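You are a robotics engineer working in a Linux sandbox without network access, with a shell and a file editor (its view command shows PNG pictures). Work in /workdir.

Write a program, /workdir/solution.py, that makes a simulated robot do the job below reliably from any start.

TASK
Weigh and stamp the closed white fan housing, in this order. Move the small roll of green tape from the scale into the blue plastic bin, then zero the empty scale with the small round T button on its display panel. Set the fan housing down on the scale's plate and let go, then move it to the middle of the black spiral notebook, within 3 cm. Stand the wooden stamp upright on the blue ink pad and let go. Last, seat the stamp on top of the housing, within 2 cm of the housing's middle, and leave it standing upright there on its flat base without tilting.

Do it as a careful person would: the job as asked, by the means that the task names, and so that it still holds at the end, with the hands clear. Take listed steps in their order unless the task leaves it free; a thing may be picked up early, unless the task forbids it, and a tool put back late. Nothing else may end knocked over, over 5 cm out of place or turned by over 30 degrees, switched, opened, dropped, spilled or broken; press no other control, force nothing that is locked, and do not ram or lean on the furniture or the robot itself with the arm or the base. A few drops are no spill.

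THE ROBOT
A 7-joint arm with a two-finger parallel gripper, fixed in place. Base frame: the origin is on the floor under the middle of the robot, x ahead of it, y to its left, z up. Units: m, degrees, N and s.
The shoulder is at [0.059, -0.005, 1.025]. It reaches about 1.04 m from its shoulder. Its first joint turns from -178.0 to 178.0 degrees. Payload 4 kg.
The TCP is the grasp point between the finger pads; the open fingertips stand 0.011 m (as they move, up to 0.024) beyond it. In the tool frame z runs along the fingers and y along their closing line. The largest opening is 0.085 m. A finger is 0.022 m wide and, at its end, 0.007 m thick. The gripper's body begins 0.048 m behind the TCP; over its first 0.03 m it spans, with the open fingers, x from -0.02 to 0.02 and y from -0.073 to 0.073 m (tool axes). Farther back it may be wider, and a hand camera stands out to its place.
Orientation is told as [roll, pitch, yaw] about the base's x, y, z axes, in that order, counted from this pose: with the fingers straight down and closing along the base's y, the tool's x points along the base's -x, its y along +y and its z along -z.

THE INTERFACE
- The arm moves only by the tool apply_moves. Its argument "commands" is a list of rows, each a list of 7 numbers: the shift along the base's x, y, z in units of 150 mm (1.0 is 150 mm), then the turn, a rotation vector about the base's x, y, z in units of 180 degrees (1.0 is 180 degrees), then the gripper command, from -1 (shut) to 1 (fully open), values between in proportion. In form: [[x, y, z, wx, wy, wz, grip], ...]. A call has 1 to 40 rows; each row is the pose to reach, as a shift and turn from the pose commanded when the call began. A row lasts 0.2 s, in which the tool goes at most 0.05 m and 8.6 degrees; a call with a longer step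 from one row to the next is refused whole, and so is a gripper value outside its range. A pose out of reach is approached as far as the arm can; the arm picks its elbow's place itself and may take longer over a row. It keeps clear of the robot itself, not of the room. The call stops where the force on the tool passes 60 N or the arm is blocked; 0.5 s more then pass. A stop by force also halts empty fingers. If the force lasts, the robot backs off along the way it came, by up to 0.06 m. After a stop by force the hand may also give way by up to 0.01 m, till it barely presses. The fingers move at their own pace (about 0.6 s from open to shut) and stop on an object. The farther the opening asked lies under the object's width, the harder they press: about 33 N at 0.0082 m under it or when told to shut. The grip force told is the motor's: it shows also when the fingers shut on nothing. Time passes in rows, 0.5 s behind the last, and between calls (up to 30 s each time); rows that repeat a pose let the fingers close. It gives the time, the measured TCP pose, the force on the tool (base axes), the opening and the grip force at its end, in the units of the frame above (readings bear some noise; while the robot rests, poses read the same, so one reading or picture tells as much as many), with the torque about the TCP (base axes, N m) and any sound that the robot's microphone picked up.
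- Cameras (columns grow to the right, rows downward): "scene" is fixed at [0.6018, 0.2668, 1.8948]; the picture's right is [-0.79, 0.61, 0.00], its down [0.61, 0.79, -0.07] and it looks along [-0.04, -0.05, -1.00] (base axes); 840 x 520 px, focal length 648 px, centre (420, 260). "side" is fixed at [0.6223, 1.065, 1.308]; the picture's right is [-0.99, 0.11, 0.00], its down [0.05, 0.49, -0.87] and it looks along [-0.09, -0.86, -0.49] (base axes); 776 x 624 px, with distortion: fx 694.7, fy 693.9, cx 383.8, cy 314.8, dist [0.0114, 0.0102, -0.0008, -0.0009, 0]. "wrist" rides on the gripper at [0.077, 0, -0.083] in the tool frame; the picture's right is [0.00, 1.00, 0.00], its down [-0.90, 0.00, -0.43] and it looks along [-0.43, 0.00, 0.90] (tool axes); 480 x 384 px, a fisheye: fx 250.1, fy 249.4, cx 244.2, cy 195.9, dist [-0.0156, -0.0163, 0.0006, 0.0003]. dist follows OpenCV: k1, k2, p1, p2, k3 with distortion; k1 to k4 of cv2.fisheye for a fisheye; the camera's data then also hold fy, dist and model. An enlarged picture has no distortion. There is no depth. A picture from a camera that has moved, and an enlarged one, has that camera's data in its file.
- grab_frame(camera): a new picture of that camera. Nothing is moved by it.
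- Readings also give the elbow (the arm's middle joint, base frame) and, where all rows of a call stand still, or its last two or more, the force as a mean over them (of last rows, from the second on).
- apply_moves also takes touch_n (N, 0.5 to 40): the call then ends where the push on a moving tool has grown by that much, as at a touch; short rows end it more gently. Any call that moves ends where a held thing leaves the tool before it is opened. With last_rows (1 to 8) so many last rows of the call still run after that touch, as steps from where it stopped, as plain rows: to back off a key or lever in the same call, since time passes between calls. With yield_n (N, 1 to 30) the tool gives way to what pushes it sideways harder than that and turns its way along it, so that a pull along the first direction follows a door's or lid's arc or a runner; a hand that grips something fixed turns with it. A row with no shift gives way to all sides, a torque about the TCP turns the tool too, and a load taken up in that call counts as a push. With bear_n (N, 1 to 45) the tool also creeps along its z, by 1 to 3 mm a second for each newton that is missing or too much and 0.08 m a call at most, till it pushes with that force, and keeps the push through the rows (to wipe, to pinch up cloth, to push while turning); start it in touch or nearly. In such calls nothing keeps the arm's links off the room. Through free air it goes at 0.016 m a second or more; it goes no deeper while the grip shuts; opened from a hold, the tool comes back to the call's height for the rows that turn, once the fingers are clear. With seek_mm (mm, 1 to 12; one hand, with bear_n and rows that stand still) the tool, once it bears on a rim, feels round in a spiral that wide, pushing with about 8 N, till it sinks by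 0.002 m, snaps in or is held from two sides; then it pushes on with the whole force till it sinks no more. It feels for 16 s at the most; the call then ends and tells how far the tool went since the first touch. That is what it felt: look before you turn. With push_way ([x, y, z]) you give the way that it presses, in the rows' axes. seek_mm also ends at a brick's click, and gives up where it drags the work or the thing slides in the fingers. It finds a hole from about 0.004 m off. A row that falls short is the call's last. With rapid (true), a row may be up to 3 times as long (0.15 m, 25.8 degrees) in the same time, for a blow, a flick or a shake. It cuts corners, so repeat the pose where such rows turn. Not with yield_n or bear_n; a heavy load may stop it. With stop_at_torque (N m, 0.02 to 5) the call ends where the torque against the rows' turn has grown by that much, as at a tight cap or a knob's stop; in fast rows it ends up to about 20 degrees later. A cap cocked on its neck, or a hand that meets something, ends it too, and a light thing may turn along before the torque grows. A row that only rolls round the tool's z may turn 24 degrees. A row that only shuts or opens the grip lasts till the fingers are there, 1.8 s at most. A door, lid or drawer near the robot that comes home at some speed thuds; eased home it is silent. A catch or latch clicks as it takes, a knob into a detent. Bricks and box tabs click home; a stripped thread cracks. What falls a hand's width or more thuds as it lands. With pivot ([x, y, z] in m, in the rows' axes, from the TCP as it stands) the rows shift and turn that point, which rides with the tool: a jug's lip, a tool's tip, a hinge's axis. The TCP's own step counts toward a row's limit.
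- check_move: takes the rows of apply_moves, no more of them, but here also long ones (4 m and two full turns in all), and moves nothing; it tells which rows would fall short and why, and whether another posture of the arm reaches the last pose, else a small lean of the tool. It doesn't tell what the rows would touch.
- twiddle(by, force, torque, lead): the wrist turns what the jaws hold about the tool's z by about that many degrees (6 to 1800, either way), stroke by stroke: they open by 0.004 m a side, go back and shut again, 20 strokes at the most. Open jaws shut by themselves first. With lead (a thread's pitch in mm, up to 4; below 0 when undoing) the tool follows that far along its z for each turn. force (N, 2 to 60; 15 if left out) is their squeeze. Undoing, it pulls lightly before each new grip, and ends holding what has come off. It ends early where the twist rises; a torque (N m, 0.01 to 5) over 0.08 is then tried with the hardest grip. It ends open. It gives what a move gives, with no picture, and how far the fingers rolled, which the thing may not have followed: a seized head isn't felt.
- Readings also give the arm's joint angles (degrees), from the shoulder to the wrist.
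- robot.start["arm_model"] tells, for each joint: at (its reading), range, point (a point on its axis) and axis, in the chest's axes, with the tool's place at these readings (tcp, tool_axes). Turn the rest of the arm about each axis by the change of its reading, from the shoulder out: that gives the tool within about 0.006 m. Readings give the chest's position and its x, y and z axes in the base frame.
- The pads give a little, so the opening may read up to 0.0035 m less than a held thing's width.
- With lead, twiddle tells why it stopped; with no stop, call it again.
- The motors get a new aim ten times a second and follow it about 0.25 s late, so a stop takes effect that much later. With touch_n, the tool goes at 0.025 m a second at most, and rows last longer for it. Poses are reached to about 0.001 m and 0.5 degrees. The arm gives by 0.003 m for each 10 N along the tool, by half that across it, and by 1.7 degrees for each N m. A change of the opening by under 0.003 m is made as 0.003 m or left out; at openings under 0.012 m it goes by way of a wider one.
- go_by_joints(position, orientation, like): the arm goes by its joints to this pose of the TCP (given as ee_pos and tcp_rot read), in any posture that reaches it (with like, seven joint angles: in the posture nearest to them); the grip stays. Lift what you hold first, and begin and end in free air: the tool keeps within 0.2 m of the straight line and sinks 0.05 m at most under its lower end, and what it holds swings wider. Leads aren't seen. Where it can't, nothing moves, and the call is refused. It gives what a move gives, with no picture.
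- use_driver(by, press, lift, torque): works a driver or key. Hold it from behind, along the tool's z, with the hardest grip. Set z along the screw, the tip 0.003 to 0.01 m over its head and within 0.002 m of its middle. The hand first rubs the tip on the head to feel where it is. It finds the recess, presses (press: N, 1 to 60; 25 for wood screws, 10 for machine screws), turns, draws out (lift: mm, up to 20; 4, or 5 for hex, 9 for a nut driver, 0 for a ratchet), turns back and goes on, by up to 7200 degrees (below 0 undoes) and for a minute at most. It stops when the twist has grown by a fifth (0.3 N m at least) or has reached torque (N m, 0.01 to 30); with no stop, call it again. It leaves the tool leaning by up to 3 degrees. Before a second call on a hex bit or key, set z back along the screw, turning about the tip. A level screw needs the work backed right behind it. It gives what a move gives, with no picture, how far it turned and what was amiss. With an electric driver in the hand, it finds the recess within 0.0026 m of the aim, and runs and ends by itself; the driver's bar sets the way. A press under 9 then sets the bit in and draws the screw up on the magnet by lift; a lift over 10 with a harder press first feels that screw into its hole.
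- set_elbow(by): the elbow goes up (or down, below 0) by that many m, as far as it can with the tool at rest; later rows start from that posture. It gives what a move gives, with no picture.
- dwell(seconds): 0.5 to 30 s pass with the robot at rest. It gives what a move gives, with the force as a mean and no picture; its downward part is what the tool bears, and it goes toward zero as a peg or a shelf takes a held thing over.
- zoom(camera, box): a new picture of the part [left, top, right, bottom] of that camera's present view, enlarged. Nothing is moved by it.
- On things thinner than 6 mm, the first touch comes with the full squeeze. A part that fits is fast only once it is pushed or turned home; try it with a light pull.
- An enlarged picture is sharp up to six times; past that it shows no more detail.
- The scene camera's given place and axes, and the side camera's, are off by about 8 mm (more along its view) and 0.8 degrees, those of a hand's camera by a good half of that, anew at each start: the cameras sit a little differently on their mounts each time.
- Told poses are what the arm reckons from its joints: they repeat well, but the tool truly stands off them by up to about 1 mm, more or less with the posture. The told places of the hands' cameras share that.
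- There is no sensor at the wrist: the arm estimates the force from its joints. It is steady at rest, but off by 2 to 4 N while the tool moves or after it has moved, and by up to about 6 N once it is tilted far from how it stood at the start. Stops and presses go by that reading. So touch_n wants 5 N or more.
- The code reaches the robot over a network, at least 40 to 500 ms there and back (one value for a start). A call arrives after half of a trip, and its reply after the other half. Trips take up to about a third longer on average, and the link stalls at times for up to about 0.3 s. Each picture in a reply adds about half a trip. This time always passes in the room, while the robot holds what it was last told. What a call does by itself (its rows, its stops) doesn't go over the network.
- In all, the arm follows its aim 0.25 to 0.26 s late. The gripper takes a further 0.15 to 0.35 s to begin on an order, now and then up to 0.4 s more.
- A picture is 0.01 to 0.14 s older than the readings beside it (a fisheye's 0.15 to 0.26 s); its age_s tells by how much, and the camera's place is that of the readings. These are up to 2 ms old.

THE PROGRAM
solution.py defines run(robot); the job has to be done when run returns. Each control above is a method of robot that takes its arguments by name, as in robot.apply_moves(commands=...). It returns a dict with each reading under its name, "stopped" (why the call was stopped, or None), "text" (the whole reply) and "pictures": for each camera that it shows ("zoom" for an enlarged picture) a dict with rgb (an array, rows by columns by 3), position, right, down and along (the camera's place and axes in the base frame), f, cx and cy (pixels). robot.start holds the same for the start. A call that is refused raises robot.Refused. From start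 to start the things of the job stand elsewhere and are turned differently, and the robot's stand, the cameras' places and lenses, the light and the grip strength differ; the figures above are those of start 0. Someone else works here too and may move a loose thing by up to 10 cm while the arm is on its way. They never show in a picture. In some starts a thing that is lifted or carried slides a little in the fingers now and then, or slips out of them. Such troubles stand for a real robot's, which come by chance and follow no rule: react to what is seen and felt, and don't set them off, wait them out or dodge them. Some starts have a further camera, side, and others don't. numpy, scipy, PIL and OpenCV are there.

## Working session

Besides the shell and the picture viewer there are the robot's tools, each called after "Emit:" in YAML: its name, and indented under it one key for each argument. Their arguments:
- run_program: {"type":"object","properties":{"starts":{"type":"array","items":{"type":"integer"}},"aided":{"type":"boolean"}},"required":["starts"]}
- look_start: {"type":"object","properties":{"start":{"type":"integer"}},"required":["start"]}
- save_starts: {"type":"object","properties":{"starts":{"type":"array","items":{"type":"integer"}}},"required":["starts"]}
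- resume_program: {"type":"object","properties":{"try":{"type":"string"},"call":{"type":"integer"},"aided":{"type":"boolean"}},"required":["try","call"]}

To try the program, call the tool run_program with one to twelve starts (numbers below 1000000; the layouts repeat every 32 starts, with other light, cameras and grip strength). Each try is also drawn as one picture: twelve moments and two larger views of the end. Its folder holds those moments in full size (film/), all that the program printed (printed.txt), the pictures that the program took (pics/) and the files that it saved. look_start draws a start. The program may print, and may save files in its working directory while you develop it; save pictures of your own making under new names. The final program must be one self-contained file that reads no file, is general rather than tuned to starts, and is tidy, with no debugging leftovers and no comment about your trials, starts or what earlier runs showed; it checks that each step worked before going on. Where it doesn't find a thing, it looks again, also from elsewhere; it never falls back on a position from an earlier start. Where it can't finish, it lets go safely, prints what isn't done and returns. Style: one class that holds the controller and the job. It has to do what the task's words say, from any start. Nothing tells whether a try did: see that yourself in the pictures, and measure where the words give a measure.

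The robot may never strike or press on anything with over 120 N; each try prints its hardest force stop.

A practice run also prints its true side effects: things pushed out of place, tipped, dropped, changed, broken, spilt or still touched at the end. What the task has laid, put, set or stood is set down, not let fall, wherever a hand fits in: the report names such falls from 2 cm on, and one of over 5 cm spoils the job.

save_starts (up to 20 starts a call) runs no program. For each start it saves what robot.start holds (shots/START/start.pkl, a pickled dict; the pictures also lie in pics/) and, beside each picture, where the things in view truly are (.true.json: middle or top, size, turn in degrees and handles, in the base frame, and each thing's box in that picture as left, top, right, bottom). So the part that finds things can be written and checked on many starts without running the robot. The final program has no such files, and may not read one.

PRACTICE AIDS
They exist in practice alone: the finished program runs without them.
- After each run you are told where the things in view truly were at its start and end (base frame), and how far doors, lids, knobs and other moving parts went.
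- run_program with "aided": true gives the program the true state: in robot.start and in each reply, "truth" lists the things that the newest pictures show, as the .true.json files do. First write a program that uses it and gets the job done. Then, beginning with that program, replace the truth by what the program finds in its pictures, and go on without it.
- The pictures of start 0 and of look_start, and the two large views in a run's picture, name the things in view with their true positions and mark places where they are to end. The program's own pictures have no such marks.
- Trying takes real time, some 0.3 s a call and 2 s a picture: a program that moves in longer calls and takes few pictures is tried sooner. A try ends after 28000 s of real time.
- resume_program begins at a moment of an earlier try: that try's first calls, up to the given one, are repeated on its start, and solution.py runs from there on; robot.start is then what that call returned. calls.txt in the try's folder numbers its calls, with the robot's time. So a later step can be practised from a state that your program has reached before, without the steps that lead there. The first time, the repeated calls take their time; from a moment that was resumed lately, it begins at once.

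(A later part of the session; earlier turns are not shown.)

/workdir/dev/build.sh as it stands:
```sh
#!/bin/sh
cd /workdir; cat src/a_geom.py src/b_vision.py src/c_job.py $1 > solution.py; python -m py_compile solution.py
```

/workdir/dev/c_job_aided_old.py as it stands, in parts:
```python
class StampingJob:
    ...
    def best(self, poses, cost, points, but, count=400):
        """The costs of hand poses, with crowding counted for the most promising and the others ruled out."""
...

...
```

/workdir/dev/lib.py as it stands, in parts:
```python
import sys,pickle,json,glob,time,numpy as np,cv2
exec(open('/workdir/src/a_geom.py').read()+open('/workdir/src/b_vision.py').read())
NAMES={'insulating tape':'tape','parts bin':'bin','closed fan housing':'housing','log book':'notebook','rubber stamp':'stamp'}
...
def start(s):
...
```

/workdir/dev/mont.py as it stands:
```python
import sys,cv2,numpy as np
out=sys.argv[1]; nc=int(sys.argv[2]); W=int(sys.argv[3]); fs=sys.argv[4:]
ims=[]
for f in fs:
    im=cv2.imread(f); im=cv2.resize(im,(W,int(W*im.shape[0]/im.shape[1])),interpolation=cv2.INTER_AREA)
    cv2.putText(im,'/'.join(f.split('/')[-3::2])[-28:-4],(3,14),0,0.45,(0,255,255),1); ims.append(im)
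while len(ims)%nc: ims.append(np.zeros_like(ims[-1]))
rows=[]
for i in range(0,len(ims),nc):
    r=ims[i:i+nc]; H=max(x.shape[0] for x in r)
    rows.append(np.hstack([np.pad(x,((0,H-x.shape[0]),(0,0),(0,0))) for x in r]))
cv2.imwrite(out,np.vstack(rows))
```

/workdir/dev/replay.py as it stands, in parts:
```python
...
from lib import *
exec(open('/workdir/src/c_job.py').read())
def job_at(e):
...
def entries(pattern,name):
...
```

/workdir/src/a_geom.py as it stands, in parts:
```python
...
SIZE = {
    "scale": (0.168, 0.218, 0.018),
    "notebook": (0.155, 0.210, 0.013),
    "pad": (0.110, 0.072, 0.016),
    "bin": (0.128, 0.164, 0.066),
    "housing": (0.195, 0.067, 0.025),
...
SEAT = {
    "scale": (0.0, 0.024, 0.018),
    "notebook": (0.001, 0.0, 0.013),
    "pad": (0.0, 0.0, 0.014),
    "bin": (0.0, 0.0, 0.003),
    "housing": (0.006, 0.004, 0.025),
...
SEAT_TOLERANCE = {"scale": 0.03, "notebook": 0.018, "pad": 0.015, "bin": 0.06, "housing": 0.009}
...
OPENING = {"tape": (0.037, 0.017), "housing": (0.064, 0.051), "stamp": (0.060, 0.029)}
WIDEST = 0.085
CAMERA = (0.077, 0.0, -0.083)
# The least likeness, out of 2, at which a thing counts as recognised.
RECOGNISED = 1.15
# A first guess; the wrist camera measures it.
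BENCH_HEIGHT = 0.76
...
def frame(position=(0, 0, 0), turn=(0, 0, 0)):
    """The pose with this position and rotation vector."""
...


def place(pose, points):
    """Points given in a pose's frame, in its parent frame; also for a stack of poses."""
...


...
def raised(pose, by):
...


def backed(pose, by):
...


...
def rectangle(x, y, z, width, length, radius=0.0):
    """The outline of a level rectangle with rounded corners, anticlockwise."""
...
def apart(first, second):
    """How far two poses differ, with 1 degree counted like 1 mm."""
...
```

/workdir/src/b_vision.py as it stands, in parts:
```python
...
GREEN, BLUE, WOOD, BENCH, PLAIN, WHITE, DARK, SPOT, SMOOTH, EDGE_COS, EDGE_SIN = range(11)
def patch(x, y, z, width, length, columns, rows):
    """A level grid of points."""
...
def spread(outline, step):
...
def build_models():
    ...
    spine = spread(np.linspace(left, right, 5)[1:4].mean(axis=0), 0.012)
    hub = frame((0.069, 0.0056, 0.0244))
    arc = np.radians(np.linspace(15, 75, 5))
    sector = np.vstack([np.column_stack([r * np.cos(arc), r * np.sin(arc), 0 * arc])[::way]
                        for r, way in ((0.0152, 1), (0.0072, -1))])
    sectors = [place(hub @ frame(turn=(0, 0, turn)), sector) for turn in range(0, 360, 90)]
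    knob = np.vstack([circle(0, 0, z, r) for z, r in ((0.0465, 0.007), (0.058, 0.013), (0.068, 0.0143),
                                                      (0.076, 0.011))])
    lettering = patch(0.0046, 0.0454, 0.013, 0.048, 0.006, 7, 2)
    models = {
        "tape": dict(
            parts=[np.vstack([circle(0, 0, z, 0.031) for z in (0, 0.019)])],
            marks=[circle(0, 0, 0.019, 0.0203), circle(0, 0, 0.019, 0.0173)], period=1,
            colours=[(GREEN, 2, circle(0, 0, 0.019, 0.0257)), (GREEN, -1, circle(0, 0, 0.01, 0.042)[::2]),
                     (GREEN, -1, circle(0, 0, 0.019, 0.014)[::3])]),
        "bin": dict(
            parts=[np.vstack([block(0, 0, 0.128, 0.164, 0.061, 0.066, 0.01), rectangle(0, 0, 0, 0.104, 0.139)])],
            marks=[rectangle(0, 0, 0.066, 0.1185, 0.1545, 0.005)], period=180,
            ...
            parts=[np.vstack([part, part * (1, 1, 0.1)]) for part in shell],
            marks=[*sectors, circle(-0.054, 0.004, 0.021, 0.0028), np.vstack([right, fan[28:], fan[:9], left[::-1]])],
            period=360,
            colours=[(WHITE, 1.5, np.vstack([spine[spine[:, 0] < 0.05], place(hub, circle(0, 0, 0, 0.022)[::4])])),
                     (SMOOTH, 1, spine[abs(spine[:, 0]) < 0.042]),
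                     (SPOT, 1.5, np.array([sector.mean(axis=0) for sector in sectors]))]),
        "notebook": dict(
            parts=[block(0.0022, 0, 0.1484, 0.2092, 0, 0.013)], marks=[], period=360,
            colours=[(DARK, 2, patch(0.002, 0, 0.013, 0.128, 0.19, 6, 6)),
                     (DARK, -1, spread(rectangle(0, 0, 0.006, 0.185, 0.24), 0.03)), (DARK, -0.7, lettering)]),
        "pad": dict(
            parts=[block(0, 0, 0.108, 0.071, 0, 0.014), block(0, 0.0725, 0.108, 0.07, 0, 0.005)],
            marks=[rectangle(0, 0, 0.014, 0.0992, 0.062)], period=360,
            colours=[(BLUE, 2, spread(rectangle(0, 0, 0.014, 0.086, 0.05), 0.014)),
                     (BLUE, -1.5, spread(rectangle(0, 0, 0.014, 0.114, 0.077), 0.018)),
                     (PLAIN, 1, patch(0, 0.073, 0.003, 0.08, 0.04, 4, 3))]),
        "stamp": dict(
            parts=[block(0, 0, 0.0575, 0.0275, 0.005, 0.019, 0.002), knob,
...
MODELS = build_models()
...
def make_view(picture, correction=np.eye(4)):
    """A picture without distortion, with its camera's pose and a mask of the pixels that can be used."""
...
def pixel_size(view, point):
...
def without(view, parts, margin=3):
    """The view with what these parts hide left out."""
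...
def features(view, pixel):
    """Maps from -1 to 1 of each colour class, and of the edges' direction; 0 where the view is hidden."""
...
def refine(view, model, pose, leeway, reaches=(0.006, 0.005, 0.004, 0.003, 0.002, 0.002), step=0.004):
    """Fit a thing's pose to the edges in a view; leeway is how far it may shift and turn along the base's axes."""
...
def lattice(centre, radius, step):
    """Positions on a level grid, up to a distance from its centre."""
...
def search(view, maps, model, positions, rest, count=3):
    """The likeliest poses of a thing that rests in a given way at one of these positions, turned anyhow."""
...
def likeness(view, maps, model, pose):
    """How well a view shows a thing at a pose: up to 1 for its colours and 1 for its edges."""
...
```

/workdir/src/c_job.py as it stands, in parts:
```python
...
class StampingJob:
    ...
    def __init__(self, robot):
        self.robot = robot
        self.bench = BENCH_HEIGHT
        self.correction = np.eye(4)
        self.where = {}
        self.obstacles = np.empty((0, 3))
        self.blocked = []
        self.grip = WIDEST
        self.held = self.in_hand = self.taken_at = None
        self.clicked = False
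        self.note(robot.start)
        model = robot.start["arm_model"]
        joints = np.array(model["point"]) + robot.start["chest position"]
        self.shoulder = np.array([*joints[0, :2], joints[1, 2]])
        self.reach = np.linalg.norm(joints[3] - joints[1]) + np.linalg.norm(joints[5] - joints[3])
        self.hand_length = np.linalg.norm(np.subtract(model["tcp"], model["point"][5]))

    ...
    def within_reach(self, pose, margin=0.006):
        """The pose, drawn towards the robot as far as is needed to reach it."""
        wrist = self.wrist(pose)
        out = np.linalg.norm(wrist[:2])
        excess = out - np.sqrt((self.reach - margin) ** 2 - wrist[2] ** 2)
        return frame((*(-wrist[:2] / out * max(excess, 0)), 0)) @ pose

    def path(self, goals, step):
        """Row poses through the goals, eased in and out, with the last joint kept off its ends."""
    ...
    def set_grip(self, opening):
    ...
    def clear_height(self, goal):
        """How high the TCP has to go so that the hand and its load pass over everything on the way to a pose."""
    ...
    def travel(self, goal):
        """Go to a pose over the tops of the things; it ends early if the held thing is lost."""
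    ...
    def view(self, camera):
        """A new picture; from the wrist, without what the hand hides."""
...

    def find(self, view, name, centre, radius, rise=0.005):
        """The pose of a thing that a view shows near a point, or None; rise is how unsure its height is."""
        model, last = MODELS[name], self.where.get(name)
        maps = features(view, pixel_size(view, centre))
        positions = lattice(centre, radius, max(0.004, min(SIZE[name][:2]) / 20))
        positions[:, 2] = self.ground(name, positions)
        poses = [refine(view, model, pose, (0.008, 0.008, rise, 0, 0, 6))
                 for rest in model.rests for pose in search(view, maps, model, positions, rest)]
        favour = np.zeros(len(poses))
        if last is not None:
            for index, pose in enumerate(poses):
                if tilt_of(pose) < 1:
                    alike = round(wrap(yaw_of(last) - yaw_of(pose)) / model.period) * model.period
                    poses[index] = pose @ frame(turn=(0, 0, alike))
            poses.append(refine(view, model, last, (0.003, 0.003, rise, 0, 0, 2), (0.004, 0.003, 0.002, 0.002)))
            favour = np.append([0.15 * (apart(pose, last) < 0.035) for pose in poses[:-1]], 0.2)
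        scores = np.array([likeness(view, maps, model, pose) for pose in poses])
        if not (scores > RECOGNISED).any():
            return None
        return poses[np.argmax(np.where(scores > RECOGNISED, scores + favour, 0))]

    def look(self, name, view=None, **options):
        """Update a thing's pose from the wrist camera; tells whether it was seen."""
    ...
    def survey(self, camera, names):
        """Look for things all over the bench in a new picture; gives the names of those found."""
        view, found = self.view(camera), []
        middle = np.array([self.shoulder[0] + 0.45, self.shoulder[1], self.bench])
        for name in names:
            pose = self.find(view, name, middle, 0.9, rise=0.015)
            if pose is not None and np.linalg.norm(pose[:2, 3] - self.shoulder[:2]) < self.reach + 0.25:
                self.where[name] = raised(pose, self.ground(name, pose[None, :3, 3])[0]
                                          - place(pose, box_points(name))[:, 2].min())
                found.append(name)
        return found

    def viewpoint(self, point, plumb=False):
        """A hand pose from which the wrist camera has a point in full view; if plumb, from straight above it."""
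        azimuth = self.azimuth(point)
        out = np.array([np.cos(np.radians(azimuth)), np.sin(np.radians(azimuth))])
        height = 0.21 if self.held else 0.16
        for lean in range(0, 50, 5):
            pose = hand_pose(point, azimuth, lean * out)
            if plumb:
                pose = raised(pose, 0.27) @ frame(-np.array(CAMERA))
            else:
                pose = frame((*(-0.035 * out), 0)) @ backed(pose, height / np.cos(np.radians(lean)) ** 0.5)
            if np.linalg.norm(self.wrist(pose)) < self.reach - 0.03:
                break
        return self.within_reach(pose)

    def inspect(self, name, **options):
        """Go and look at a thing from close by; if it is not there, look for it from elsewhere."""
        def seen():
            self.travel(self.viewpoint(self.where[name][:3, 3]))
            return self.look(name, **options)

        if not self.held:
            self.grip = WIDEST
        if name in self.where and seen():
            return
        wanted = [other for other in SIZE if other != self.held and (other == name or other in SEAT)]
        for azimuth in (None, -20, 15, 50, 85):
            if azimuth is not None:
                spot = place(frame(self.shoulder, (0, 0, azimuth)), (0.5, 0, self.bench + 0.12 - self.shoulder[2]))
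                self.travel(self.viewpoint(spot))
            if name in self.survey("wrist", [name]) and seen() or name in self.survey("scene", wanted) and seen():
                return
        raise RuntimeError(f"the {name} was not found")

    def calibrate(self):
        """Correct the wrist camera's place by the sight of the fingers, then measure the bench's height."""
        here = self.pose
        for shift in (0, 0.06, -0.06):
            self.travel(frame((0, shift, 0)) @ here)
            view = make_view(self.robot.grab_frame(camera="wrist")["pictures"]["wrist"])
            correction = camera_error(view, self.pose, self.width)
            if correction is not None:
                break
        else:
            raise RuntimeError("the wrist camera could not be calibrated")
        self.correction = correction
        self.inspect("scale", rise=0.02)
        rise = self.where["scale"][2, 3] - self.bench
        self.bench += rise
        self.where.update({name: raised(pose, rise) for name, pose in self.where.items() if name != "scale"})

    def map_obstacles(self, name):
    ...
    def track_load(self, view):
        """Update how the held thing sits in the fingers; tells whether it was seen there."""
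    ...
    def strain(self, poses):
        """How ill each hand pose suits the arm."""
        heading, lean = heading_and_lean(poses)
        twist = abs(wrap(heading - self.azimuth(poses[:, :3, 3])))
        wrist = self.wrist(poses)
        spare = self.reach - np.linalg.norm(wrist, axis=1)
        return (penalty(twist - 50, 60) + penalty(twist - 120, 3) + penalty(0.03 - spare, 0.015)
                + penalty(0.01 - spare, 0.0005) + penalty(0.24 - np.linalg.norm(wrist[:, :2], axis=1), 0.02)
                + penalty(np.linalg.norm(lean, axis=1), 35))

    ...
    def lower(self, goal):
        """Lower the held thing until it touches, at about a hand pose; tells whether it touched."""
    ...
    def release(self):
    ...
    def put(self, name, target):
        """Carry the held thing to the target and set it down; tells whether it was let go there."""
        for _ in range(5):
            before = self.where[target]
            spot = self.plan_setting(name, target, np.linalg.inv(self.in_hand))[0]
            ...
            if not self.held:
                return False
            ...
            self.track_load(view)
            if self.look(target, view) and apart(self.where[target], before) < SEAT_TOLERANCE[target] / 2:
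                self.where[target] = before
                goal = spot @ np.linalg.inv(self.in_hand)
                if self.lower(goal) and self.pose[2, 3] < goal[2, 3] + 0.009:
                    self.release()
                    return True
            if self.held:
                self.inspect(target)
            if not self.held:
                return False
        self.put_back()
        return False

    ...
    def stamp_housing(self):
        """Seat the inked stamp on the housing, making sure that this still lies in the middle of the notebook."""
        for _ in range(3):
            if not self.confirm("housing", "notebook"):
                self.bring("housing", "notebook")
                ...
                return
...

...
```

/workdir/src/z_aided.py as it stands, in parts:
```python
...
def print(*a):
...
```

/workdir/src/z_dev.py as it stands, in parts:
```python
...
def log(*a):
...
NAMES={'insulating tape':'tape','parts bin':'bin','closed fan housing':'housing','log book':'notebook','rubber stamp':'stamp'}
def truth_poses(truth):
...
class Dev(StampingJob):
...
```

```bash
cd /workdir && cp -r src /tmp/src_v1 && python3 - <<'EOF'
import re
def sub(f,a,b):
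    s=open(f).read(); assert s.count(a)==1,(f,a,s.count(a)); open(f,'w').write(s.replace(a,b))
V='src/b_vision.py'; J='src/c_job.py'; G='src/a_geom.py'
sub(V,'''    lettering = patch(0.0046, 0.0454, 0.013, 0.048, 0.006, 7, 2)
''','''    lettering, cover = patch(0.0046, 0.0454, 0.013, 0.048, 0.01, 7, 3), patch(0.004, 0, 0.013, 0.124, 0.19, 7, 11)
    cover = cover[(abs(cover - lettering.mean(axis=0)) > (0.036, 0.016, 1)).any(axis=1)]
''')
sub(V,'''            colours=[(DARK, 2, patch(0.002, 0, 0.013, 0.128, 0.19, 6, 6)),
                     (DARK, -1, spread(rectangle(0, 0, 0.006, 0.185, 0.24), 0.03)), (DARK, -0.7, lettering)]),''',
'''            colours=[(DARK, 2, cover[::2]), (SMOOTH, 2.5, cover), (SMOOTH, -1, lettering),
                     (DARK, -0.8, spread(rectangle(0, 0, 0.006, 0.185, 0.24), 0.03))]),''')
sub(G,'''WIDEST = 0.085
''','''WIDEST = 0.085
# How near the wrist joint may come to the shoulder before the elbow is folded to its end.
FOLDED = 0.275
''')
sub(J,'''        """The pose, drawn towards the robot as far as is needed to reach it."""
        wrist = self.wrist(pose)
        out = np.linalg.norm(wrist[:2])
        excess = out - np.sqrt((self.reach - margin) ** 2 - wrist[2] ** 2)
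        return frame((*(-wrist[:2] / out * max(excess, 0)), 0)) @ pose
''','''        """The pose, shifted towards or away from the robot as far as is needed to reach it."""
        wrist = self.wrist(pose)
        out = np.linalg.norm(wrist[:2])
        nearest, farthest = np.sqrt(np.maximum(np.square([FOLDED, self.reach - margin]) - wrist[2] ** 2, 0.15 ** 2))
        return frame((*(wrist[:2] * (np.clip(out, nearest, farthest) / out - 1)), 0)) @ pose
''')
sub(J,'''        spare = self.reach - np.linalg.norm(wrist, axis=1)
''','''        stretch = np.linalg.norm(wrist, axis=1)
        spare = np.minimum(self.reach - stretch, stretch - FOLDED + 0.01)
''')
sub(J,'''    def find(self, view, name, centre, radius, rise=0.005):
        """The pose of a thing that a view shows near a point, or None; rise is how unsure its height is."""
        model, last = MODELS[name], self.where.get(name)
''','''    def find(self, view, name, centre, radius, rise=0.0):
        """The pose of a thing that a view shows near a point, or None; rise is how unsure its height is.

        The pose in which it was last seen is favoured, the more so while a load hides part of the view.
        """
        model, last = MODELS[name], self.where.get(name)
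        rise = max(rise, 0.005 * (name in OPENING))
''')
sub(J,'''for pose in poses[:-1]], 0.2)
        scores = np.array([likeness(view, maps, model, pose) for pose in poses])
        if not (scores > RECOGNISED).any():
            return None
        return poses[np.argmax(np.where(scores > RECOGNISED, scores + favour, 0))]
''','''for pose in poses[:-1]], 0.35 if self.held else 0.2)
        scores = favour + [likeness(view, maps, model, pose) for pose in poses]
        return poses[scores.argmax()] if (scores > RECOGNISED).any() else None
''')
sub(J,'''        height = 0.21 if self.held else 0.16
''','')
sub(J,'backed(pose, height / np.cos','backed(pose, 0.16 / np.cos')
sub(J,'''        if not self.held:
            self.grip = WIDEST
        if name in self.where and seen():
            return
        wanted = [other for other in SIZE if other != self.held and (other == name or other in SEAT)]
''','''        self.grip = WIDEST
        if name in self.where and seen():
            return
        wanted = [other for other in SIZE if other == name or other not in self.where]
''')
sub(J,'''        for _ in range(5):
            before = self.where[target]''','''        for _ in range(3):
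            before = self.where[target]''')
sub(J,'''            if self.look(target, view) and apart(self.where[target], before) < SEAT_TOLERANCE[target] / 2:
                self.where[target] = before
                goal = spot @ np.linalg.inv(self.in_hand)
                if self.lower(goal) and self.pose[2, 3] < goal[2, 3] + 0.009:
                    self.release()
                    return True
            if self.held:
                self.inspect(target)
            if not self.held:
                return False
''','''            if not self.look(target, view):
                break
            if apart(self.where[target], before) < SEAT_TOLERANCE[target] / 2:
                self.where[target] = before
                goal = spot @ np.linalg.inv(self.in_hand)
                if self.lower(goal) and self.pose[2, 3] < goal[2, 3] + 0.009:
                    self.release()
                    return True
            if not self.held:
                return False
''')
EOF
cat > dev/ev.py <<'EOF'
"""Replay every logged wrist look; also with the remembered pose displaced, as if the thing had been moved."""
import sys; sys.path.insert(0,'/workdir/dev')
import replay; from replay import *
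from multiprocessing import Pool
cv2.setNumThreads(1)
name=sys.argv[1]
def one(a):
    d,i,e=a; T=truth_poses(e['truth'])[name]; out=[]
    if T[1]>3: return None
    T=T[0]; rng=np.random.default_rng(i)
    for moved in (0,1):
        j=job_at(e); v=j.view('wrist')
        if j.held: j.track_load(v)
        if np.linalg.norm((j.where[name]-T)[:2,3])>0.025: j.where[name]=T
        if name not in OPENING: j.where[name]=raised(j.where[name],j.bench-j.where[name][2,3])
        if moved:
            a=rng.uniform(0,6.28); r=rng.uniform(0.03,0.1); j.where[name]=frame((r*np.cos(a),r*np.sin(a),0))@j.where[name]
        ok=j.look(name,v); out.append(np.linalg.norm((j.where[name]-T)[:2,3])*1000 if ok else -1)
    return d,i,e['held'],out
E=[x for pat in sys.argv[2:] for x in entries(pat,name)]
with Pool(2) as P: R=[r for r in P.map(one,E,4) if r]
for k,lab in enumerate(('still','moved')):
    for held in (False,True):
        r=[x for x in R if bool(x[2])==held]
        if not r: continue
        e=np.array([x[3][k] for x in r]); print(name,lab,'held' if held else 'free',len(r),'notfound',(e<0).sum(),'err50/95',np.round(np.percentile(e[e>=0],[50,95]),1),'wrong',(e>8).sum(),[(x[0][4:],x[1],round(x[3][k])) for x in r if not 0<=x[3][k]<=8][:10])
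EOF
time python3 dev/ev.py notebook 'runs/00[89]*' 'runs/01[01]*'; python3 dev/ev.py pad 'runs/00[89]*' 'runs/01[01]*'
```

```text
notebook still free 133 notfound 0 err50/95 [1.3 3.5] wrong 0 []
notebook still held 88 notfound 1 err50/95 [1.5 6.1] wrong 1 [('start17', 81, -1), ('start17', 82, 9)]
notebook moved free 133 notfound 3 err50/95 [1.6 5.7] wrong 1 [('start26', 41, -1), ('start6', 41, 8), ('start17', 59, -1), ('start28', 41, -1)]
notebook moved held 88 notfound 29 err50/95 [ 4.4 43.4] wrong 14 [('start15', 22, 43), ('start10', 23, -1), ('start11', 20, 63), ('start2', 20, 59), ('start17', 20, -1), ('start17', 22, 35), ('start17', 23, -1), ('start17', 24, 42), ('start17', 26, -1), ('start17', 28, -1)]
pad still free 63 notfound 0 err50/95 [1.5 3.6] wrong 0 []
pad still held 33 notfound 0 err50/95 [1.4 3.2] wrong 0 []
pad moved free 63 notfound 0 err50/95 [1.6 3.8] wrong 0 []
pad moved held 33 notfound 0 err50/95 [1.4 3.1] wrong 0 []
real	1m20.268s
user	2m29.435s
sys	0m8.496s
```

```bash
cd /workdir && cat > dev/fp.py <<'EOF'
"""Best scores of false candidates in wrist pictures (search all over the view), and in scene pictures with the thing masked."""
import sys; sys.path.insert(0,'/workdir/dev')
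import replay; from replay import *
from multiprocessing import Pool
cv2.setNumThreads(1)
def one(a):
    d,i,e,TT=a; j=job_at(e); cam='wrist' if i else 'scene'; v0=j.view(cam); out={}
    for name in SIZE:
        M=MODELS[name]; T=TT[name][0]
        v=without(v0,[place(T,p) for p in M.parts],12)
        centre=np.array([0.51,0,0.76]); maps=features(v,pixel_size(v,centre if not i else place(j.pose,(0,0,0.16))))
        pos=lattice(centre,0.9,max(0.004,min(SIZE[name][:2])/20)); best=(0,None)
        for rest in M.rests:
            for p in search(v,maps,M,pos,rest):
                p=refine(v,M,p,(0.008,0.008,0.015,0,0,6))
                if np.linalg.norm((p-T)[:2,3])>0.1 and np.linalg.norm(p[:2,3]-(0.06,0))<0.985:
                    s=likeness(v,maps,M,p)
                    if s>best[0]: best=(round(s,2),np.round(p[:2,3],2).tolist())
        out[name]=best
    return d,i,out
E=[]; rng=np.random.default_rng(0)
for d in sorted(glob.glob('runs/00[89]*')+glob.glob('runs/01[01]*'))[::2]:
    L=pickle.load(open(d+'/log.pkl','rb'))
    for i in [0,*rng.choice([k for k,e in enumerate(L) if k and not e['held'] and e['pic'].get('model')=='fisheye'],2)]:
        TT={n:(p,0) for n,p in L[max(i,1)]['where'].items()}; TT.update(truth_poses(L[i]['truth'])); E.append((d[5:],int(i),L[i],TT))
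with Pool(2) as P: R=P.map(one,E,1)
for name in SIZE:
    for cam in (0,1): print(name,'wrist' if cam else 'scene',sorted([(o[name][0],d,i,o[name][1]) for d,i,o in R if bool(i)==cam],key=lambda x:-x[0])[:3])
EOF
time python3 dev/fp.py | sed 's/np.float64//g'
```

```text
scale scene [((0.93), '011_start23', 0, [0.62, -0.2]), ((0.87), '009_start12', 0, [0.84, -0.02]), ((0.86), '011_start25', 0, [-0.0, 0.17])]
scale wrist [((0.96), '009_start10', 15, [0.23, 0.06]), ((0.89), '011_start25', 2, [0.74, 0.44]), ((0.88), '010_start21', 20, [0.22, 0.2])]
notebook scene [((1.07), '009_start10', 0, [0.22, 0.85]), ((1.06), '010_start14', 0, [0.56, 0.28]), ((1.04), '009_start12', 0, [0.62, 0.23])]
notebook wrist [((1.29), '011_start23', 34, [0.45, -0.15]), ((1.2), '011_start23', 16, [0.54, -0.15]), ((1.18), '009_start12', 1, [0.6, 0.23])]
pad scene [((0.92), '010_start19', 0, [0.44, 0.6]), ((0.78), '010_start21', 0, [0.89, 0.45]), ((0.78), '011_start25', 0, [0.89, 0.46])]
pad wrist [((1.03), '008_start0', 50, [0.66, 0.18]), ((0.93), '009_start10', 15, [0.73, 0.3]), ((0.91), '009_start12', 1, [0.36, 0.7])]
bin scene [((1.39), '011_start25', 0, [0.9, 0.49]), ((1.29), '010_start21', 0, [0.9, 0.49]), ((1.28), '009_start10', 0, [0.9, 0.52])]
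bin wrist [((1.2), '008_start26', 25, [0.49, 0.17]), ((0.83), '011_start30', 8, [0.4, 0.22]), ((0.82), '011_start25', 24, [0.43, 0.24])]
housing scene [((1.17), '011_start23', 0, [1.03, 0.13]), ((1.05), '009_start10', 0, [0.67, -0.04]), ((0.99), '011_start25', 0, [1.02, 0.05])]
housing wrist [((1.04), '009_start7', 24, [0.47, 0.48]), ((0.9), '009_start5', 38, [0.74, 0.08]), ((0.84), '010_start21', 1, [0.66, -0.09])]
tape scene [((0.52), '009_start10', 0, [0.96, 0.09]), ((0.5), '009_start5', 0, [1.0, 0.07]), ((0.45), '009_start12', 0, [0.7, 0.74])]
tape wrist [((0.32), '008_start26', 13, [0.89, 0.43]), ((0.15), '011_start23', 16, [0.41, 0.2]), ((0.12), '009_start9', 39, [0.65, 0.56])]
stamp scene [((1.44), '009_start10', 0, [0.76, -0.24]), ((1.31), '010_start21', 0, [0.75, -0.33]), ((1.27), '011_start30', 0, [0.97, 0.18])]
stamp wrist [((1.38), '011_start25', 24, [0.66, 0.07]), ((1.15), '009_start3', 8, [0.82, -0.22]), ((1.11), '010_start21', 1, [0.76, -0.25])]
real	6m25.704s
user	12m5.092s
sys	0m35.552s
```

Emit:
save_starts:
  starts: [40,41,42,43,44,45,46,47,48,49,50,51,52,53,54,55,56,57,58,59]

```text
shots/40: start.pkl, pics/000_scene.true.json, pics/000_wrist.true.json, pics/000_side.true.json
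shots/41: start.pkl, pics/000_scene.true.json, pics/000_wrist.true.json, pics/000_side.true.json
shots/42: start.pkl, pics/000_scene.true.json, pics/000_wrist.true.json, pics/000_side.true.json
shots/43: start.pkl, pics/000_scene.true.json, pics/000_wrist.true.json, pics/000_side.true.json
shots/44: start.pkl, pics/000_scene.true.json, pics/000_wrist.true.json, pics/000_side.true.json
shots/45: start.pkl, pics/000_scene.true.json, pics/000_wrist.true.json, pics/000_side.true.json
shots/46: start.pkl, pics/000_scene.true.json, pics/000_wrist.true.json, pics/000_side.true.json
shots/47: start.pkl, pics/000_scene.true.json, pics/000_wrist.true.json, pics/000_side.true.json
shots/48: start.pkl, pics/000_scene.true.json, pics/000_wrist.true.json, pics/000_side.true.json
shots/49: start.pkl, pics/000_scene.true.json, pics/000_wrist.true.json, pics/000_side.true.json
shots/50: start.pkl, pics/000_scene.true.json, pics/000_wrist.true.json, pics/000_side.true.json
shots/51: start.pkl, pics/000_scene.true.json, pics/000_wrist.true.json, pics/000_side.true.json
shots/52: start.pkl, pics/000_scene.true.json, pics/000_wrist.true.json, pics/000_side.true.json
shots/53: start.pkl, pics/000_scene.true.json, pics/000_wrist.true.json, pics/000_side.true.json
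shots/54: start.pkl, pics/000_scene.true.json, pics/000_wrist.true.json, pics/000_side.true.json
shots/55: start.pkl, pics/000_scene.true.json, pics/000_wrist.true.json, pics/000_side.true.json
shots/56: start.pkl, pics/000_scene.true.json, pics/000_wrist.true.json, pics/000_side.true.json
shots/57: start.pkl, pics/000_scene.true.json, pics/000_wrist.true.json, pics/000_side.true.json
shots/58: start.pkl, pics/000_scene.true.json, pics/000_wrist.true.json, pics/000_side.true.json
shots/59: start.pkl, pics/000_scene.true.json, pics/000_wrist.true.json, pics/000_side.true.json
```

Emit:
save_starts:
  starts: [60,61,62,63,64,65,66,67,68,69,70,71,72,73,74,75,76,77,78,79]

```text
shots/60: start.pkl, pics/000_scene.true.json, pics/000_wrist.true.json, pics/000_side.true.json
shots/61: start.pkl, pics/000_scene.true.json, pics/000_wrist.true.json, pics/000_side.true.json
shots/62: start.pkl, pics/000_scene.true.json, pics/000_wrist.true.json, pics/000_side.true.json
shots/63: start.pkl, pics/000_scene.true.json, pics/000_wrist.true.json, pics/000_side.true.json
shots/64: start.pkl, pics/000_scene.true.json, pics/000_wrist.true.json, pics/000_side.true.json
shots/65: start.pkl, pics/000_scene.true.json, pics/000_wrist.true.json, pics/000_side.true.json
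shots/66: start.pkl, pics/000_scene.true.json, pics/000_wrist.true.json, pics/000_side.true.json
shots/67: start.pkl, pics/000_scene.true.json, pics/000_wrist.true.json, pics/000_side.true.json
shots/68: start.pkl, pics/000_scene.true.json, pics/000_wrist.true.json, pics/000_side.true.json
shots/69: start.pkl, pics/000_scene.true.json, pics/000_wrist.true.json, pics/000_side.true.json
shots/70: start.pkl, pics/000_scene.true.json, pics/000_wrist.true.json, pics/000_side.true.json
shots/71: start.pkl, pics/000_scene.true.json, pics/000_wrist.true.json, pics/000_side.true.json
shots/72: start.pkl, pics/000_scene.true.json, pics/000_wrist.true.json, pics/000_side.true.json
shots/73: start.pkl, pics/000_scene.true.json, pics/000_wrist.true.json, pics/000_side.true.json
shots/74: start.pkl, pics/000_scene.true.json, pics/000_wrist.true.json, pics/000_side.true.json
shots/75: start.pkl, pics/000_scene.true.json, pics/000_wrist.true.json, pics/000_side.true.json
shots/76: start.pkl, pics/000_scene.true.json, pics/000_wrist.true.json, pics/000_side.true.json
shots/77: start.pkl, pics/000_scene.true.json, pics/000_wrist.true.json, pics/000_side.true.json
shots/78: start.pkl, pics/000_scene.true.json, pics/000_wrist.true.json, pics/000_side.true.json
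shots/79: start.pkl, pics/000_scene.true.json, pics/000_wrist.true.json, pics/000_side.true.json
```

Emit:
save_starts:
  starts: [80,81,82,83,84,85,86,87,88,89,90,91,92,93,94,95,96,97,98,99]

```text
shots/80: start.pkl, pics/000_scene.true.json, pics/000_wrist.true.json, pics/000_side.true.json
shots/81: start.pkl, pics/000_scene.true.json, pics/000_wrist.true.json, pics/000_side.true.json
shots/82: start.pkl, pics/000_scene.true.json, pics/000_wrist.true.json, pics/000_side.true.json
shots/83: start.pkl, pics/000_scene.true.json, pics/000_wrist.true.json, pics/000_side.true.json
shots/84: start.pkl, pics/000_scene.true.json, pics/000_wrist.true.json, pics/000_side.true.json
shots/85: start.pkl, pics/000_scene.true.json, pics/000_wrist.true.json, pics/000_side.true.json
shots/86: start.pkl, pics/000_scene.true.json, pics/000_wrist.true.json, pics/000_side.true.json
shots/87: start.pkl, pics/000_scene.true.json, pics/000_wrist.true.json, pics/000_side.true.json
shots/88: start.pkl, pics/000_scene.true.json, pics/000_wrist.true.json, pics/000_side.true.json
shots/89: start.pkl, pics/000_scene.true.json, pics/000_wrist.true.json, pics/000_side.true.json
shots/90: start.pkl, pics/000_scene.true.json, pics/000_wrist.true.json, pics/000_side.true.json
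shots/91: start.pkl, pics/000_scene.true.json, pics/000_wrist.true.json, pics/000_side.true.json
shots/92: start.pkl, pics/000_scene.true.json, pics/000_wrist.true.json, pics/000_side.true.json
shots/93: start.pkl, pics/000_scene.true.json, pics/000_wrist.true.json, pics/000_side.true.json
shots/94: start.pkl, pics/000_scene.true.json, pics/000_wrist.true.json, pics/000_side.true.json
shots/95: start.pkl, pics/000_scene.true.json, pics/000_wrist.true.json, pics/000_side.true.json
shots/96: start.pkl, pics/000_scene.true.json, pics/000_wrist.true.json, pics/000_side.true.json
shots/97: start.pkl, pics/000_scene.true.json, pics/000_wrist.true.json, pics/000_side.true.json
shots/98: start.pkl, pics/000_scene.true.json, pics/000_wrist.true.json, pics/000_side.true.json
shots/99: start.pkl, pics/000_scene.true.json, pics/000_wrist.true.json, pics/000_side.true.json
```

```bash
cd /workdir
cat dev/survey.py
```

```text
exec(open('/workdir/dev/lib.py').read())
np.set_printoptions(suppress=True,linewidth=200)
if __name__=='__main__':
  for s in map(int,sys.argv[1:]):
    d=start(s); T=truth_poses(d['truth']); v=make_view(d['pictures']['scene']); t0=time.time()
    maps=features(v,pixel_size(v,np.array([0.55,0.2,0.76]))); out=[]
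    for n,m in MODELS.items():
        pos=lattice(np.array([0.06,0,0.778 if n=='tape' else 0.76]),0.95,max(0.0045,min(SIZE[n][:2])/18)); pos=pos[pos[:,0]>0]
        C=[refine(v,m,p,(0.01,0.01,0.015,0,0,8)) for p in search(v,maps,m,pos,np.eye(4))]
        Q=[likeness(v,maps,m,p) for p in C]
        ok=[np.linalg.norm(p[:2,3]-T[n][0][:2,3])<0.045 and (abs(wrap((yaw_of(p)-yaw_of(T[n][0]))*360/(180 if n=='notebook' else m.period)))<20 or n=='tape') for p in C]
        good=max([q for q,o in zip(Q,ok) if o],key=lambda q:q[0]+q[1],default=(0,0,0)); bad=max([q for q,o in zip(Q,ok) if not o],key=lambda q:q[0]+q[1],default=(0,0,0))
        out.append(f"{n[:4]} {good[0]:.2f} {good[1]:.2f}/{bad[0]:5.2f} {bad[1]:.2f}"+('!' if good[0]+good[1]<bad[0]+bad[1]+0.15 else ' '))
    print(f'{s:2d}','|'.join(out),round(time.time()-t0,1),flush=True)
```

```bash
cd /workdir && cat > dev/survey.py <<'EOF'
"""Scene survey on saved starts: score of the true candidate and of the best false one."""
import sys; sys.path.insert(0,'/workdir/dev')
import replay; from replay import *
from multiprocessing import Pool
cv2.setNumThreads(1)
def one(s):
    d=start(s); T=truth_poses(d['truth']); v=make_view(d['pictures']['scene']); out={}
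    c=np.array([0.51,0,0.76]); maps=features(v,pixel_size(v,c))
    for n,m in MODELS.items():
        if n not in T: out[n]=(-1,0,0); continue
        pos=lattice(c+(0,0,0.018*(n=='tape')),0.9,max(0.004,min(SIZE[n][:2])/20)); pos=pos[np.linalg.norm(pos[:,:2]-(0.06,0),axis=1)<1]
        C=[refine(v,m,p,(0.008,0.008,0.015,0,0,6)) for r in m.rests for p in search(v,maps,m,pos,r)]
        Q=[likeness(v,maps,m,p) for p in C]; D=[np.linalg.norm(p[:2,3]-T[n][0][:2,3]) for p in C]
        out[n]=(round(max([q for q,x in zip(Q,D) if x<0.035],default=0),2),round(max([q for q,x in zip(Q,D) if 0.035<=x<0.1],default=0),2),round(max([q for q,x in zip(Q,D) if x>=0.1],default=0),2))
    return s,out
with Pool(2) as P: R=P.map(one,range(int(sys.argv[1]),int(sys.argv[2])),1)
pickle.dump(R,open('/tmp/survey.pkl','wb'))
for n in MODELS:
    print(n,'lowest true',[(float(o[n][0]),s) for s,o in sorted(R,key=lambda r:r[1][n][0])[:5]],'far false',[(float(o[n][2]),s) for s,o in sorted(R,key=lambda r:-r[1][n][2])[:4]],'beaten',[s for s,o in R if max(o[n][1:])>o[n][0]-0.03])
EOF
(time python3 dev/survey.py 0 100) > /tmp/survey.txt 2>&1; cat /tmp/survey.txt
```

```text
Still running in the background as job /tmp/bash_jobs.1000/b4d8bf7bfcd9 (pid 4544).
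```

```bash
cat /tmp/survey.txt
```

```text
tape lowest true [(0.0, 40), (0.36, 69), (1.29, 76), (1.46, 16), (1.47, 74)] far false [(0.69, 74), (0.61, 97), (0.6, 8), (0.53, 99)] beaten [40, 69]
bin lowest true [(1.24, 69), (1.59, 29), (1.6, 17), (1.61, 86), (1.63, 7)] far false [(1.39, 25), (1.38, 42), (1.36, 15), (1.36, 36)] beaten [69]
scale lowest true [(0.0, 69), (1.4, 53), (1.51, 54), (1.56, 46), (1.56, 65)] far false [(1.09, 68), (1.07, 15), (0.99, 61), (0.98, 29)] beaten [69]
housing lowest true [(0.0, 69), (1.67, 73), (1.7, 33), (1.72, 62), (1.73, 22)] far false [(1.25, 68), (1.23, 4), (1.22, 98), (1.2, 9)] beaten [69]
notebook lowest true [(1.29, 69), (1.34, 18), (1.39, 67), (1.43, 64), (1.45, 0)] far false [(1.12, 10), (1.12, 89), (1.11, 8), (1.1, 1)] beaten [69]
pad lowest true [(0.0, 69), (1.21, 78), (1.31, 96), (1.39, 82), (1.4, 52)] far false [(1.22, 69), (0.98, 38), (0.96, 79), (0.95, 6)] beaten [69]
stamp lowest true [(1.17, 69), (1.2, 42), (1.57, 38), (1.63, 73), (1.64, 3)] far false [(1.33, 6), (1.28, 24), (1.26, 38), (1.25, 21)] beaten [42, 69]

real	24m9.955s
user	44m48.444s
sys	2m37.216s
```

```bash
cd /workdir && python3 dev/mont.py /tmp/m.png 3 640 shots/69/pics/000_scene.png shots/40/pics/000_scene.png shots/42/pics/000_scene.png shots/78/pics/000_scene.png shots/76/pics/000_scene.png shots/53/pics/000_scene.png; python3 - <<'EOF'
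import pickle
R=dict(pickle.load(open('/tmp/survey.pkl','rb')))
for s in (69,40,42,78,76,53): print(s,{k:tuple(map(float,v)) for k,v in R[s].items()})
EOF
```

```text
69 {'tape': (0.36, 1.67, 0.0), 'bin': (1.24, 1.84, 0.0), 'scale': (0.0, 1.83, 0.86), 'housing': (0.0, 1.63, 0.95), 'notebook': (1.29, 1.6, 0.97), 'pad': (0.0, 1.66, 1.22), 'stamp': (1.17, 1.75, 1.1)}
40 {'tape': (0.0, 1.81, 0.38), 'bin': (1.69, 0.98, 0.0), 'scale': (1.69, 0.88, 0.0), 'housing': (1.91, 0.0, 1.05), 'notebook': (1.65, 0.0, 1.07), 'pad': (1.66, 0.0, 0.9), 'stamp': (1.79, 1.22, 1.21)}
42 {'tape': (1.49, 0.24, 0.0), 'bin': (1.86, 0.0, 1.38), 'scale': (1.81, 0.0, 0.84), 'housing': (1.87, 0.0, 0.86), 'notebook': (1.68, 0.0, 1.09), 'pad': (1.63, 0.0, 0.77), 'stamp': (1.2, 0.0, 1.2)}
78 {'tape': (1.75, 0.35, 0.36), 'bin': (1.85, 0.0, 0.0), 'scale': (1.75, 0.0, 0.81), 'housing': (1.91, 0.0, 0.89), 'notebook': (1.69, 0.0, 1.01), 'pad': (1.21, 0.0, 0.0), 'stamp': (1.68, 1.03, 1.04)}
76 {'tape': (1.29, 0.0, 0.39), 'bin': (1.71, 1.0, 0.0), 'scale': (1.8, 0.0, 0.0), 'housing': (1.85, 0.0, 0.92), 'notebook': (1.64, 1.03, 0.0), 'pad': (1.64, 0.0, 0.0), 'stamp': (1.75, 0.96, 0.0)}
53 {'tape': (1.8, 0.0, 0.47), 'bin': (1.72, 0.0, 1.27), 'scale': (1.4, 0.0, 0.0), 'housing': (1.74, 0.0, 1.16), 'notebook': (1.77, 0.0, 0.0), 'pad': (1.67, 0.0, 0.0), 'stamp': (1.73, 1.31, 1.02)}
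```

View /tmp/m.png

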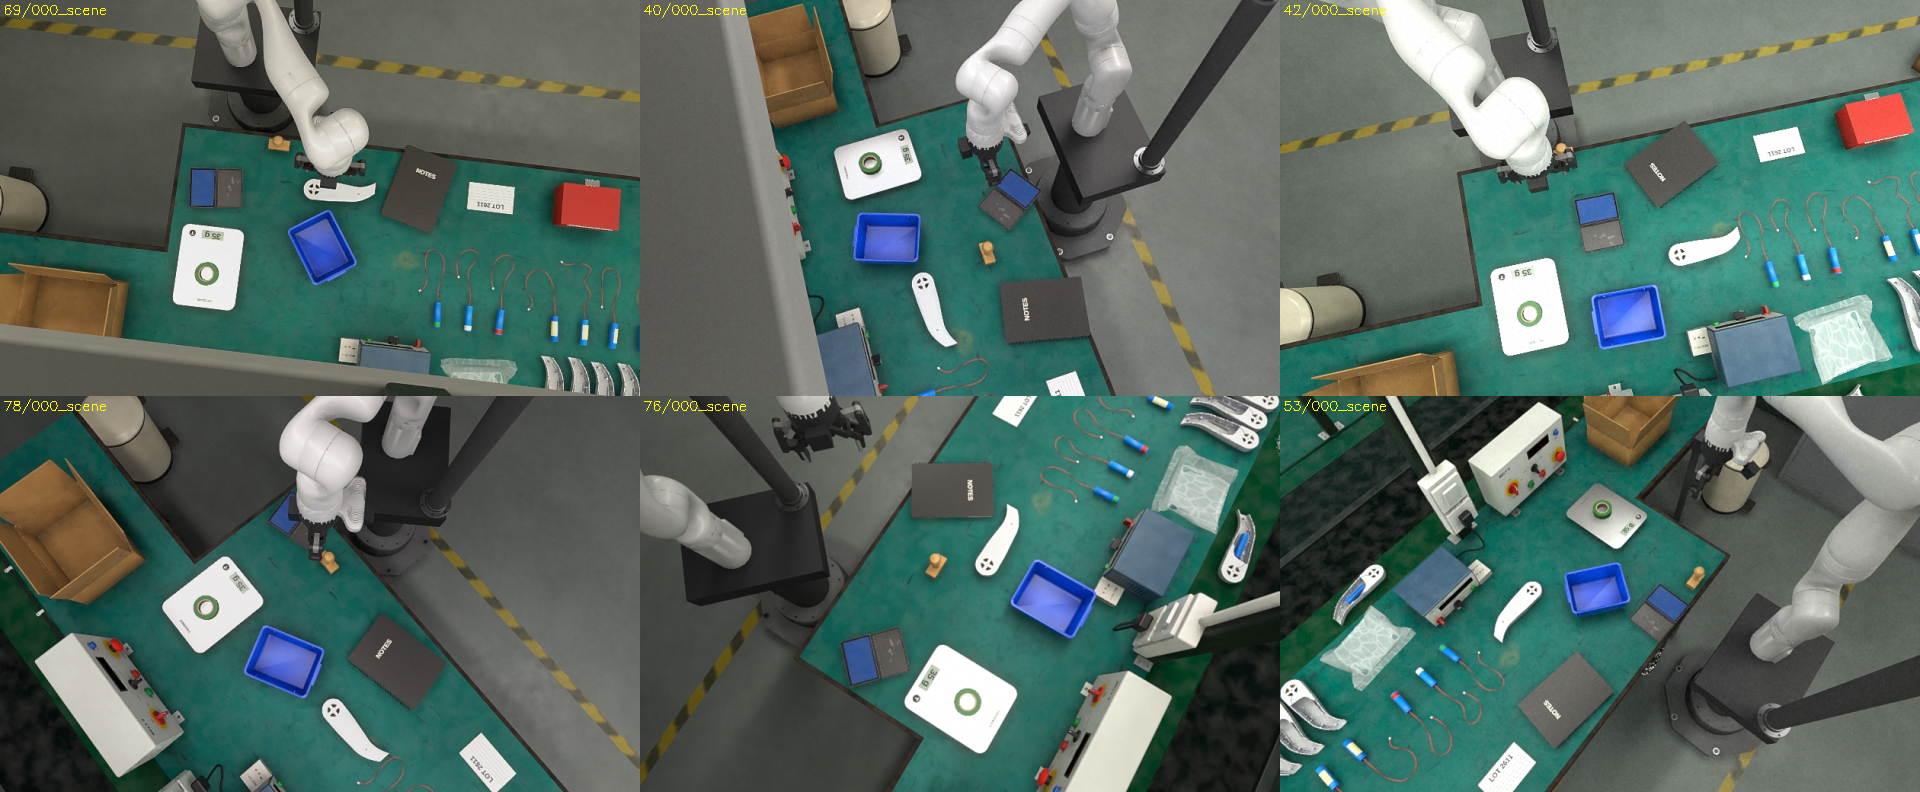

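```bash
cd /workdir && cat > dev/sub.py <<'EOF'
V='/workdir/src/b_vision.py'; J='/workdir/src/c_job.py'; G='/workdir/src/a_geom.py'; Z='/workdir/src/z_dev.py'
def sub(f,a,b):
    s=open(f).read(); assert s.count(a)==1,(f,a,s.count(a)); open(f,'w').write(s.replace(a,b))
EOF
python3 - <<'EOF'
exec(open('dev/sub.py').read())
sub(G,'''# The least likeness, out of 2, at which a thing counts as recognised.
RECOGNISED = 1.15
''','''# The least likeness, out of 2, at which a thing counts as recognised: near its place, and anywhere on the bench.
RECOGNISED = 1.15
UNMISTAKABLE = {"scale": 1.25, "notebook": 1.3, "pad": 1.3, "bin": 1.48, "housing": 1.4, "tape": 1.15, "stamp": 1.48}
''')
sub(J,'def find(self, view, name, centre, radius, rise=0.0):','def find(self, view, name, centre, radius, rise=0.0, least=RECOGNISED):')
sub(J,'(scores > RECOGNISED).any()','(scores > least).any()')
sub(J,'self.find(view, name, middle, 0.9, rise=0.015)','self.find(view, name, middle, 0.9, rise=0.015, least=UNMISTAKABLE[name])')
sub(J,'''if name in self.survey("wrist", [name]) and seen() or name in self.survey("scene", wanted) and seen():''','''if name in self.survey("scene", wanted) and seen() or name in self.survey("wrist", [name]) and seen():''')
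sub(J,'''        """Correct the wrist camera's place by the sight of the fingers, then measure the bench's height."""''',
'''        """Correct the wrist camera's place by the sight of the fingers, then the survey by that of the scale."""''')
sub(J,'''        self.inspect("scale", rise=0.02)
        rise = self.where["scale"][2, 3] - self.bench
        self.bench += rise
        self.where.update({name: raised(pose, rise) for name, pose in self.where.items() if name != "scale"})
''','''        surveyed = dict(self.where)
        self.inspect("scale", rise=0.02)
        error = self.where["scale"][:3, 3] - surveyed.pop("scale", self.where["scale"])[:3, 3]
        error[2] = self.where["scale"][2, 3] - self.bench
        self.bench += error[2]
        self.where.update({name: frame(error) @ pose for name, pose in surveyed.items()})
''')
EOF
cat > src/z_drop.py <<'EOF'

# development only: let go of the load on purpose, to practise the recovery
DROPS=eval("""__DROPS__""")
_put=Dev.put
def put(s,n,t):
    if DROPS and DROPS[0][:2]==(n,t):
        _,_,onto,r=DROPS.pop(0); rng=np.random.default_rng(int(abs(s.robot.start['ee_pos'][0]*1e5+s.robot.start['ee_pos'][1]*1e6)))
        a=rng.uniform(0,6.28); off=r*rng.uniform(0,1)**0.5*np.array([np.cos(a),np.sin(a)])
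        goal=s.pose.copy(); goal[:2,3]=s.where[onto][:2,3]+off; goal[2,3]=s.clear_height(goal); s.travel(goal)
        if s.held:
            log('DROP',n,'onto',onto,np.round(off,3),'from',round((s.pose@s.in_hand)[2,3]-s.bench,3)); s.set_grip(s.width+0.03); s.robot.dwell(seconds=2)
            s.view('scene'); log('LANDED',[(q['name'],q['centre'],q.get('tilt'),q.get('yaw')) for q in s.robot.last['truth'] if NAMES.get(q['name'])==n])
        return False
    return _put(s,n,t)
Dev.put=put
EOF
cat dev/build.sh
cat > dev/drop.sh <<'EOF'
#!/bin/bash
# usage: dev/drop.sh "[('housing','scale','bin',0.07)]"
cd /workdir; dev/build.sh src/z_dev.py; sed "s/__DROPS__/$1/" src/z_drop.py >> solution.py
EOF
chmod +x dev/drop.sh; dev/drop.sh "[('tape','bin','bin',0.13),('housing','scale','bin',0.08),('stamp','pad','bin',0.07)]"; python3 -c "import ast;ast.parse(open('solution.py').read())"
```

```text
#!/bin/sh
cd /workdir; cat src/a_geom.py src/b_vision.py src/c_job.py $1 > solution.py; python -m py_compile solution.py
```

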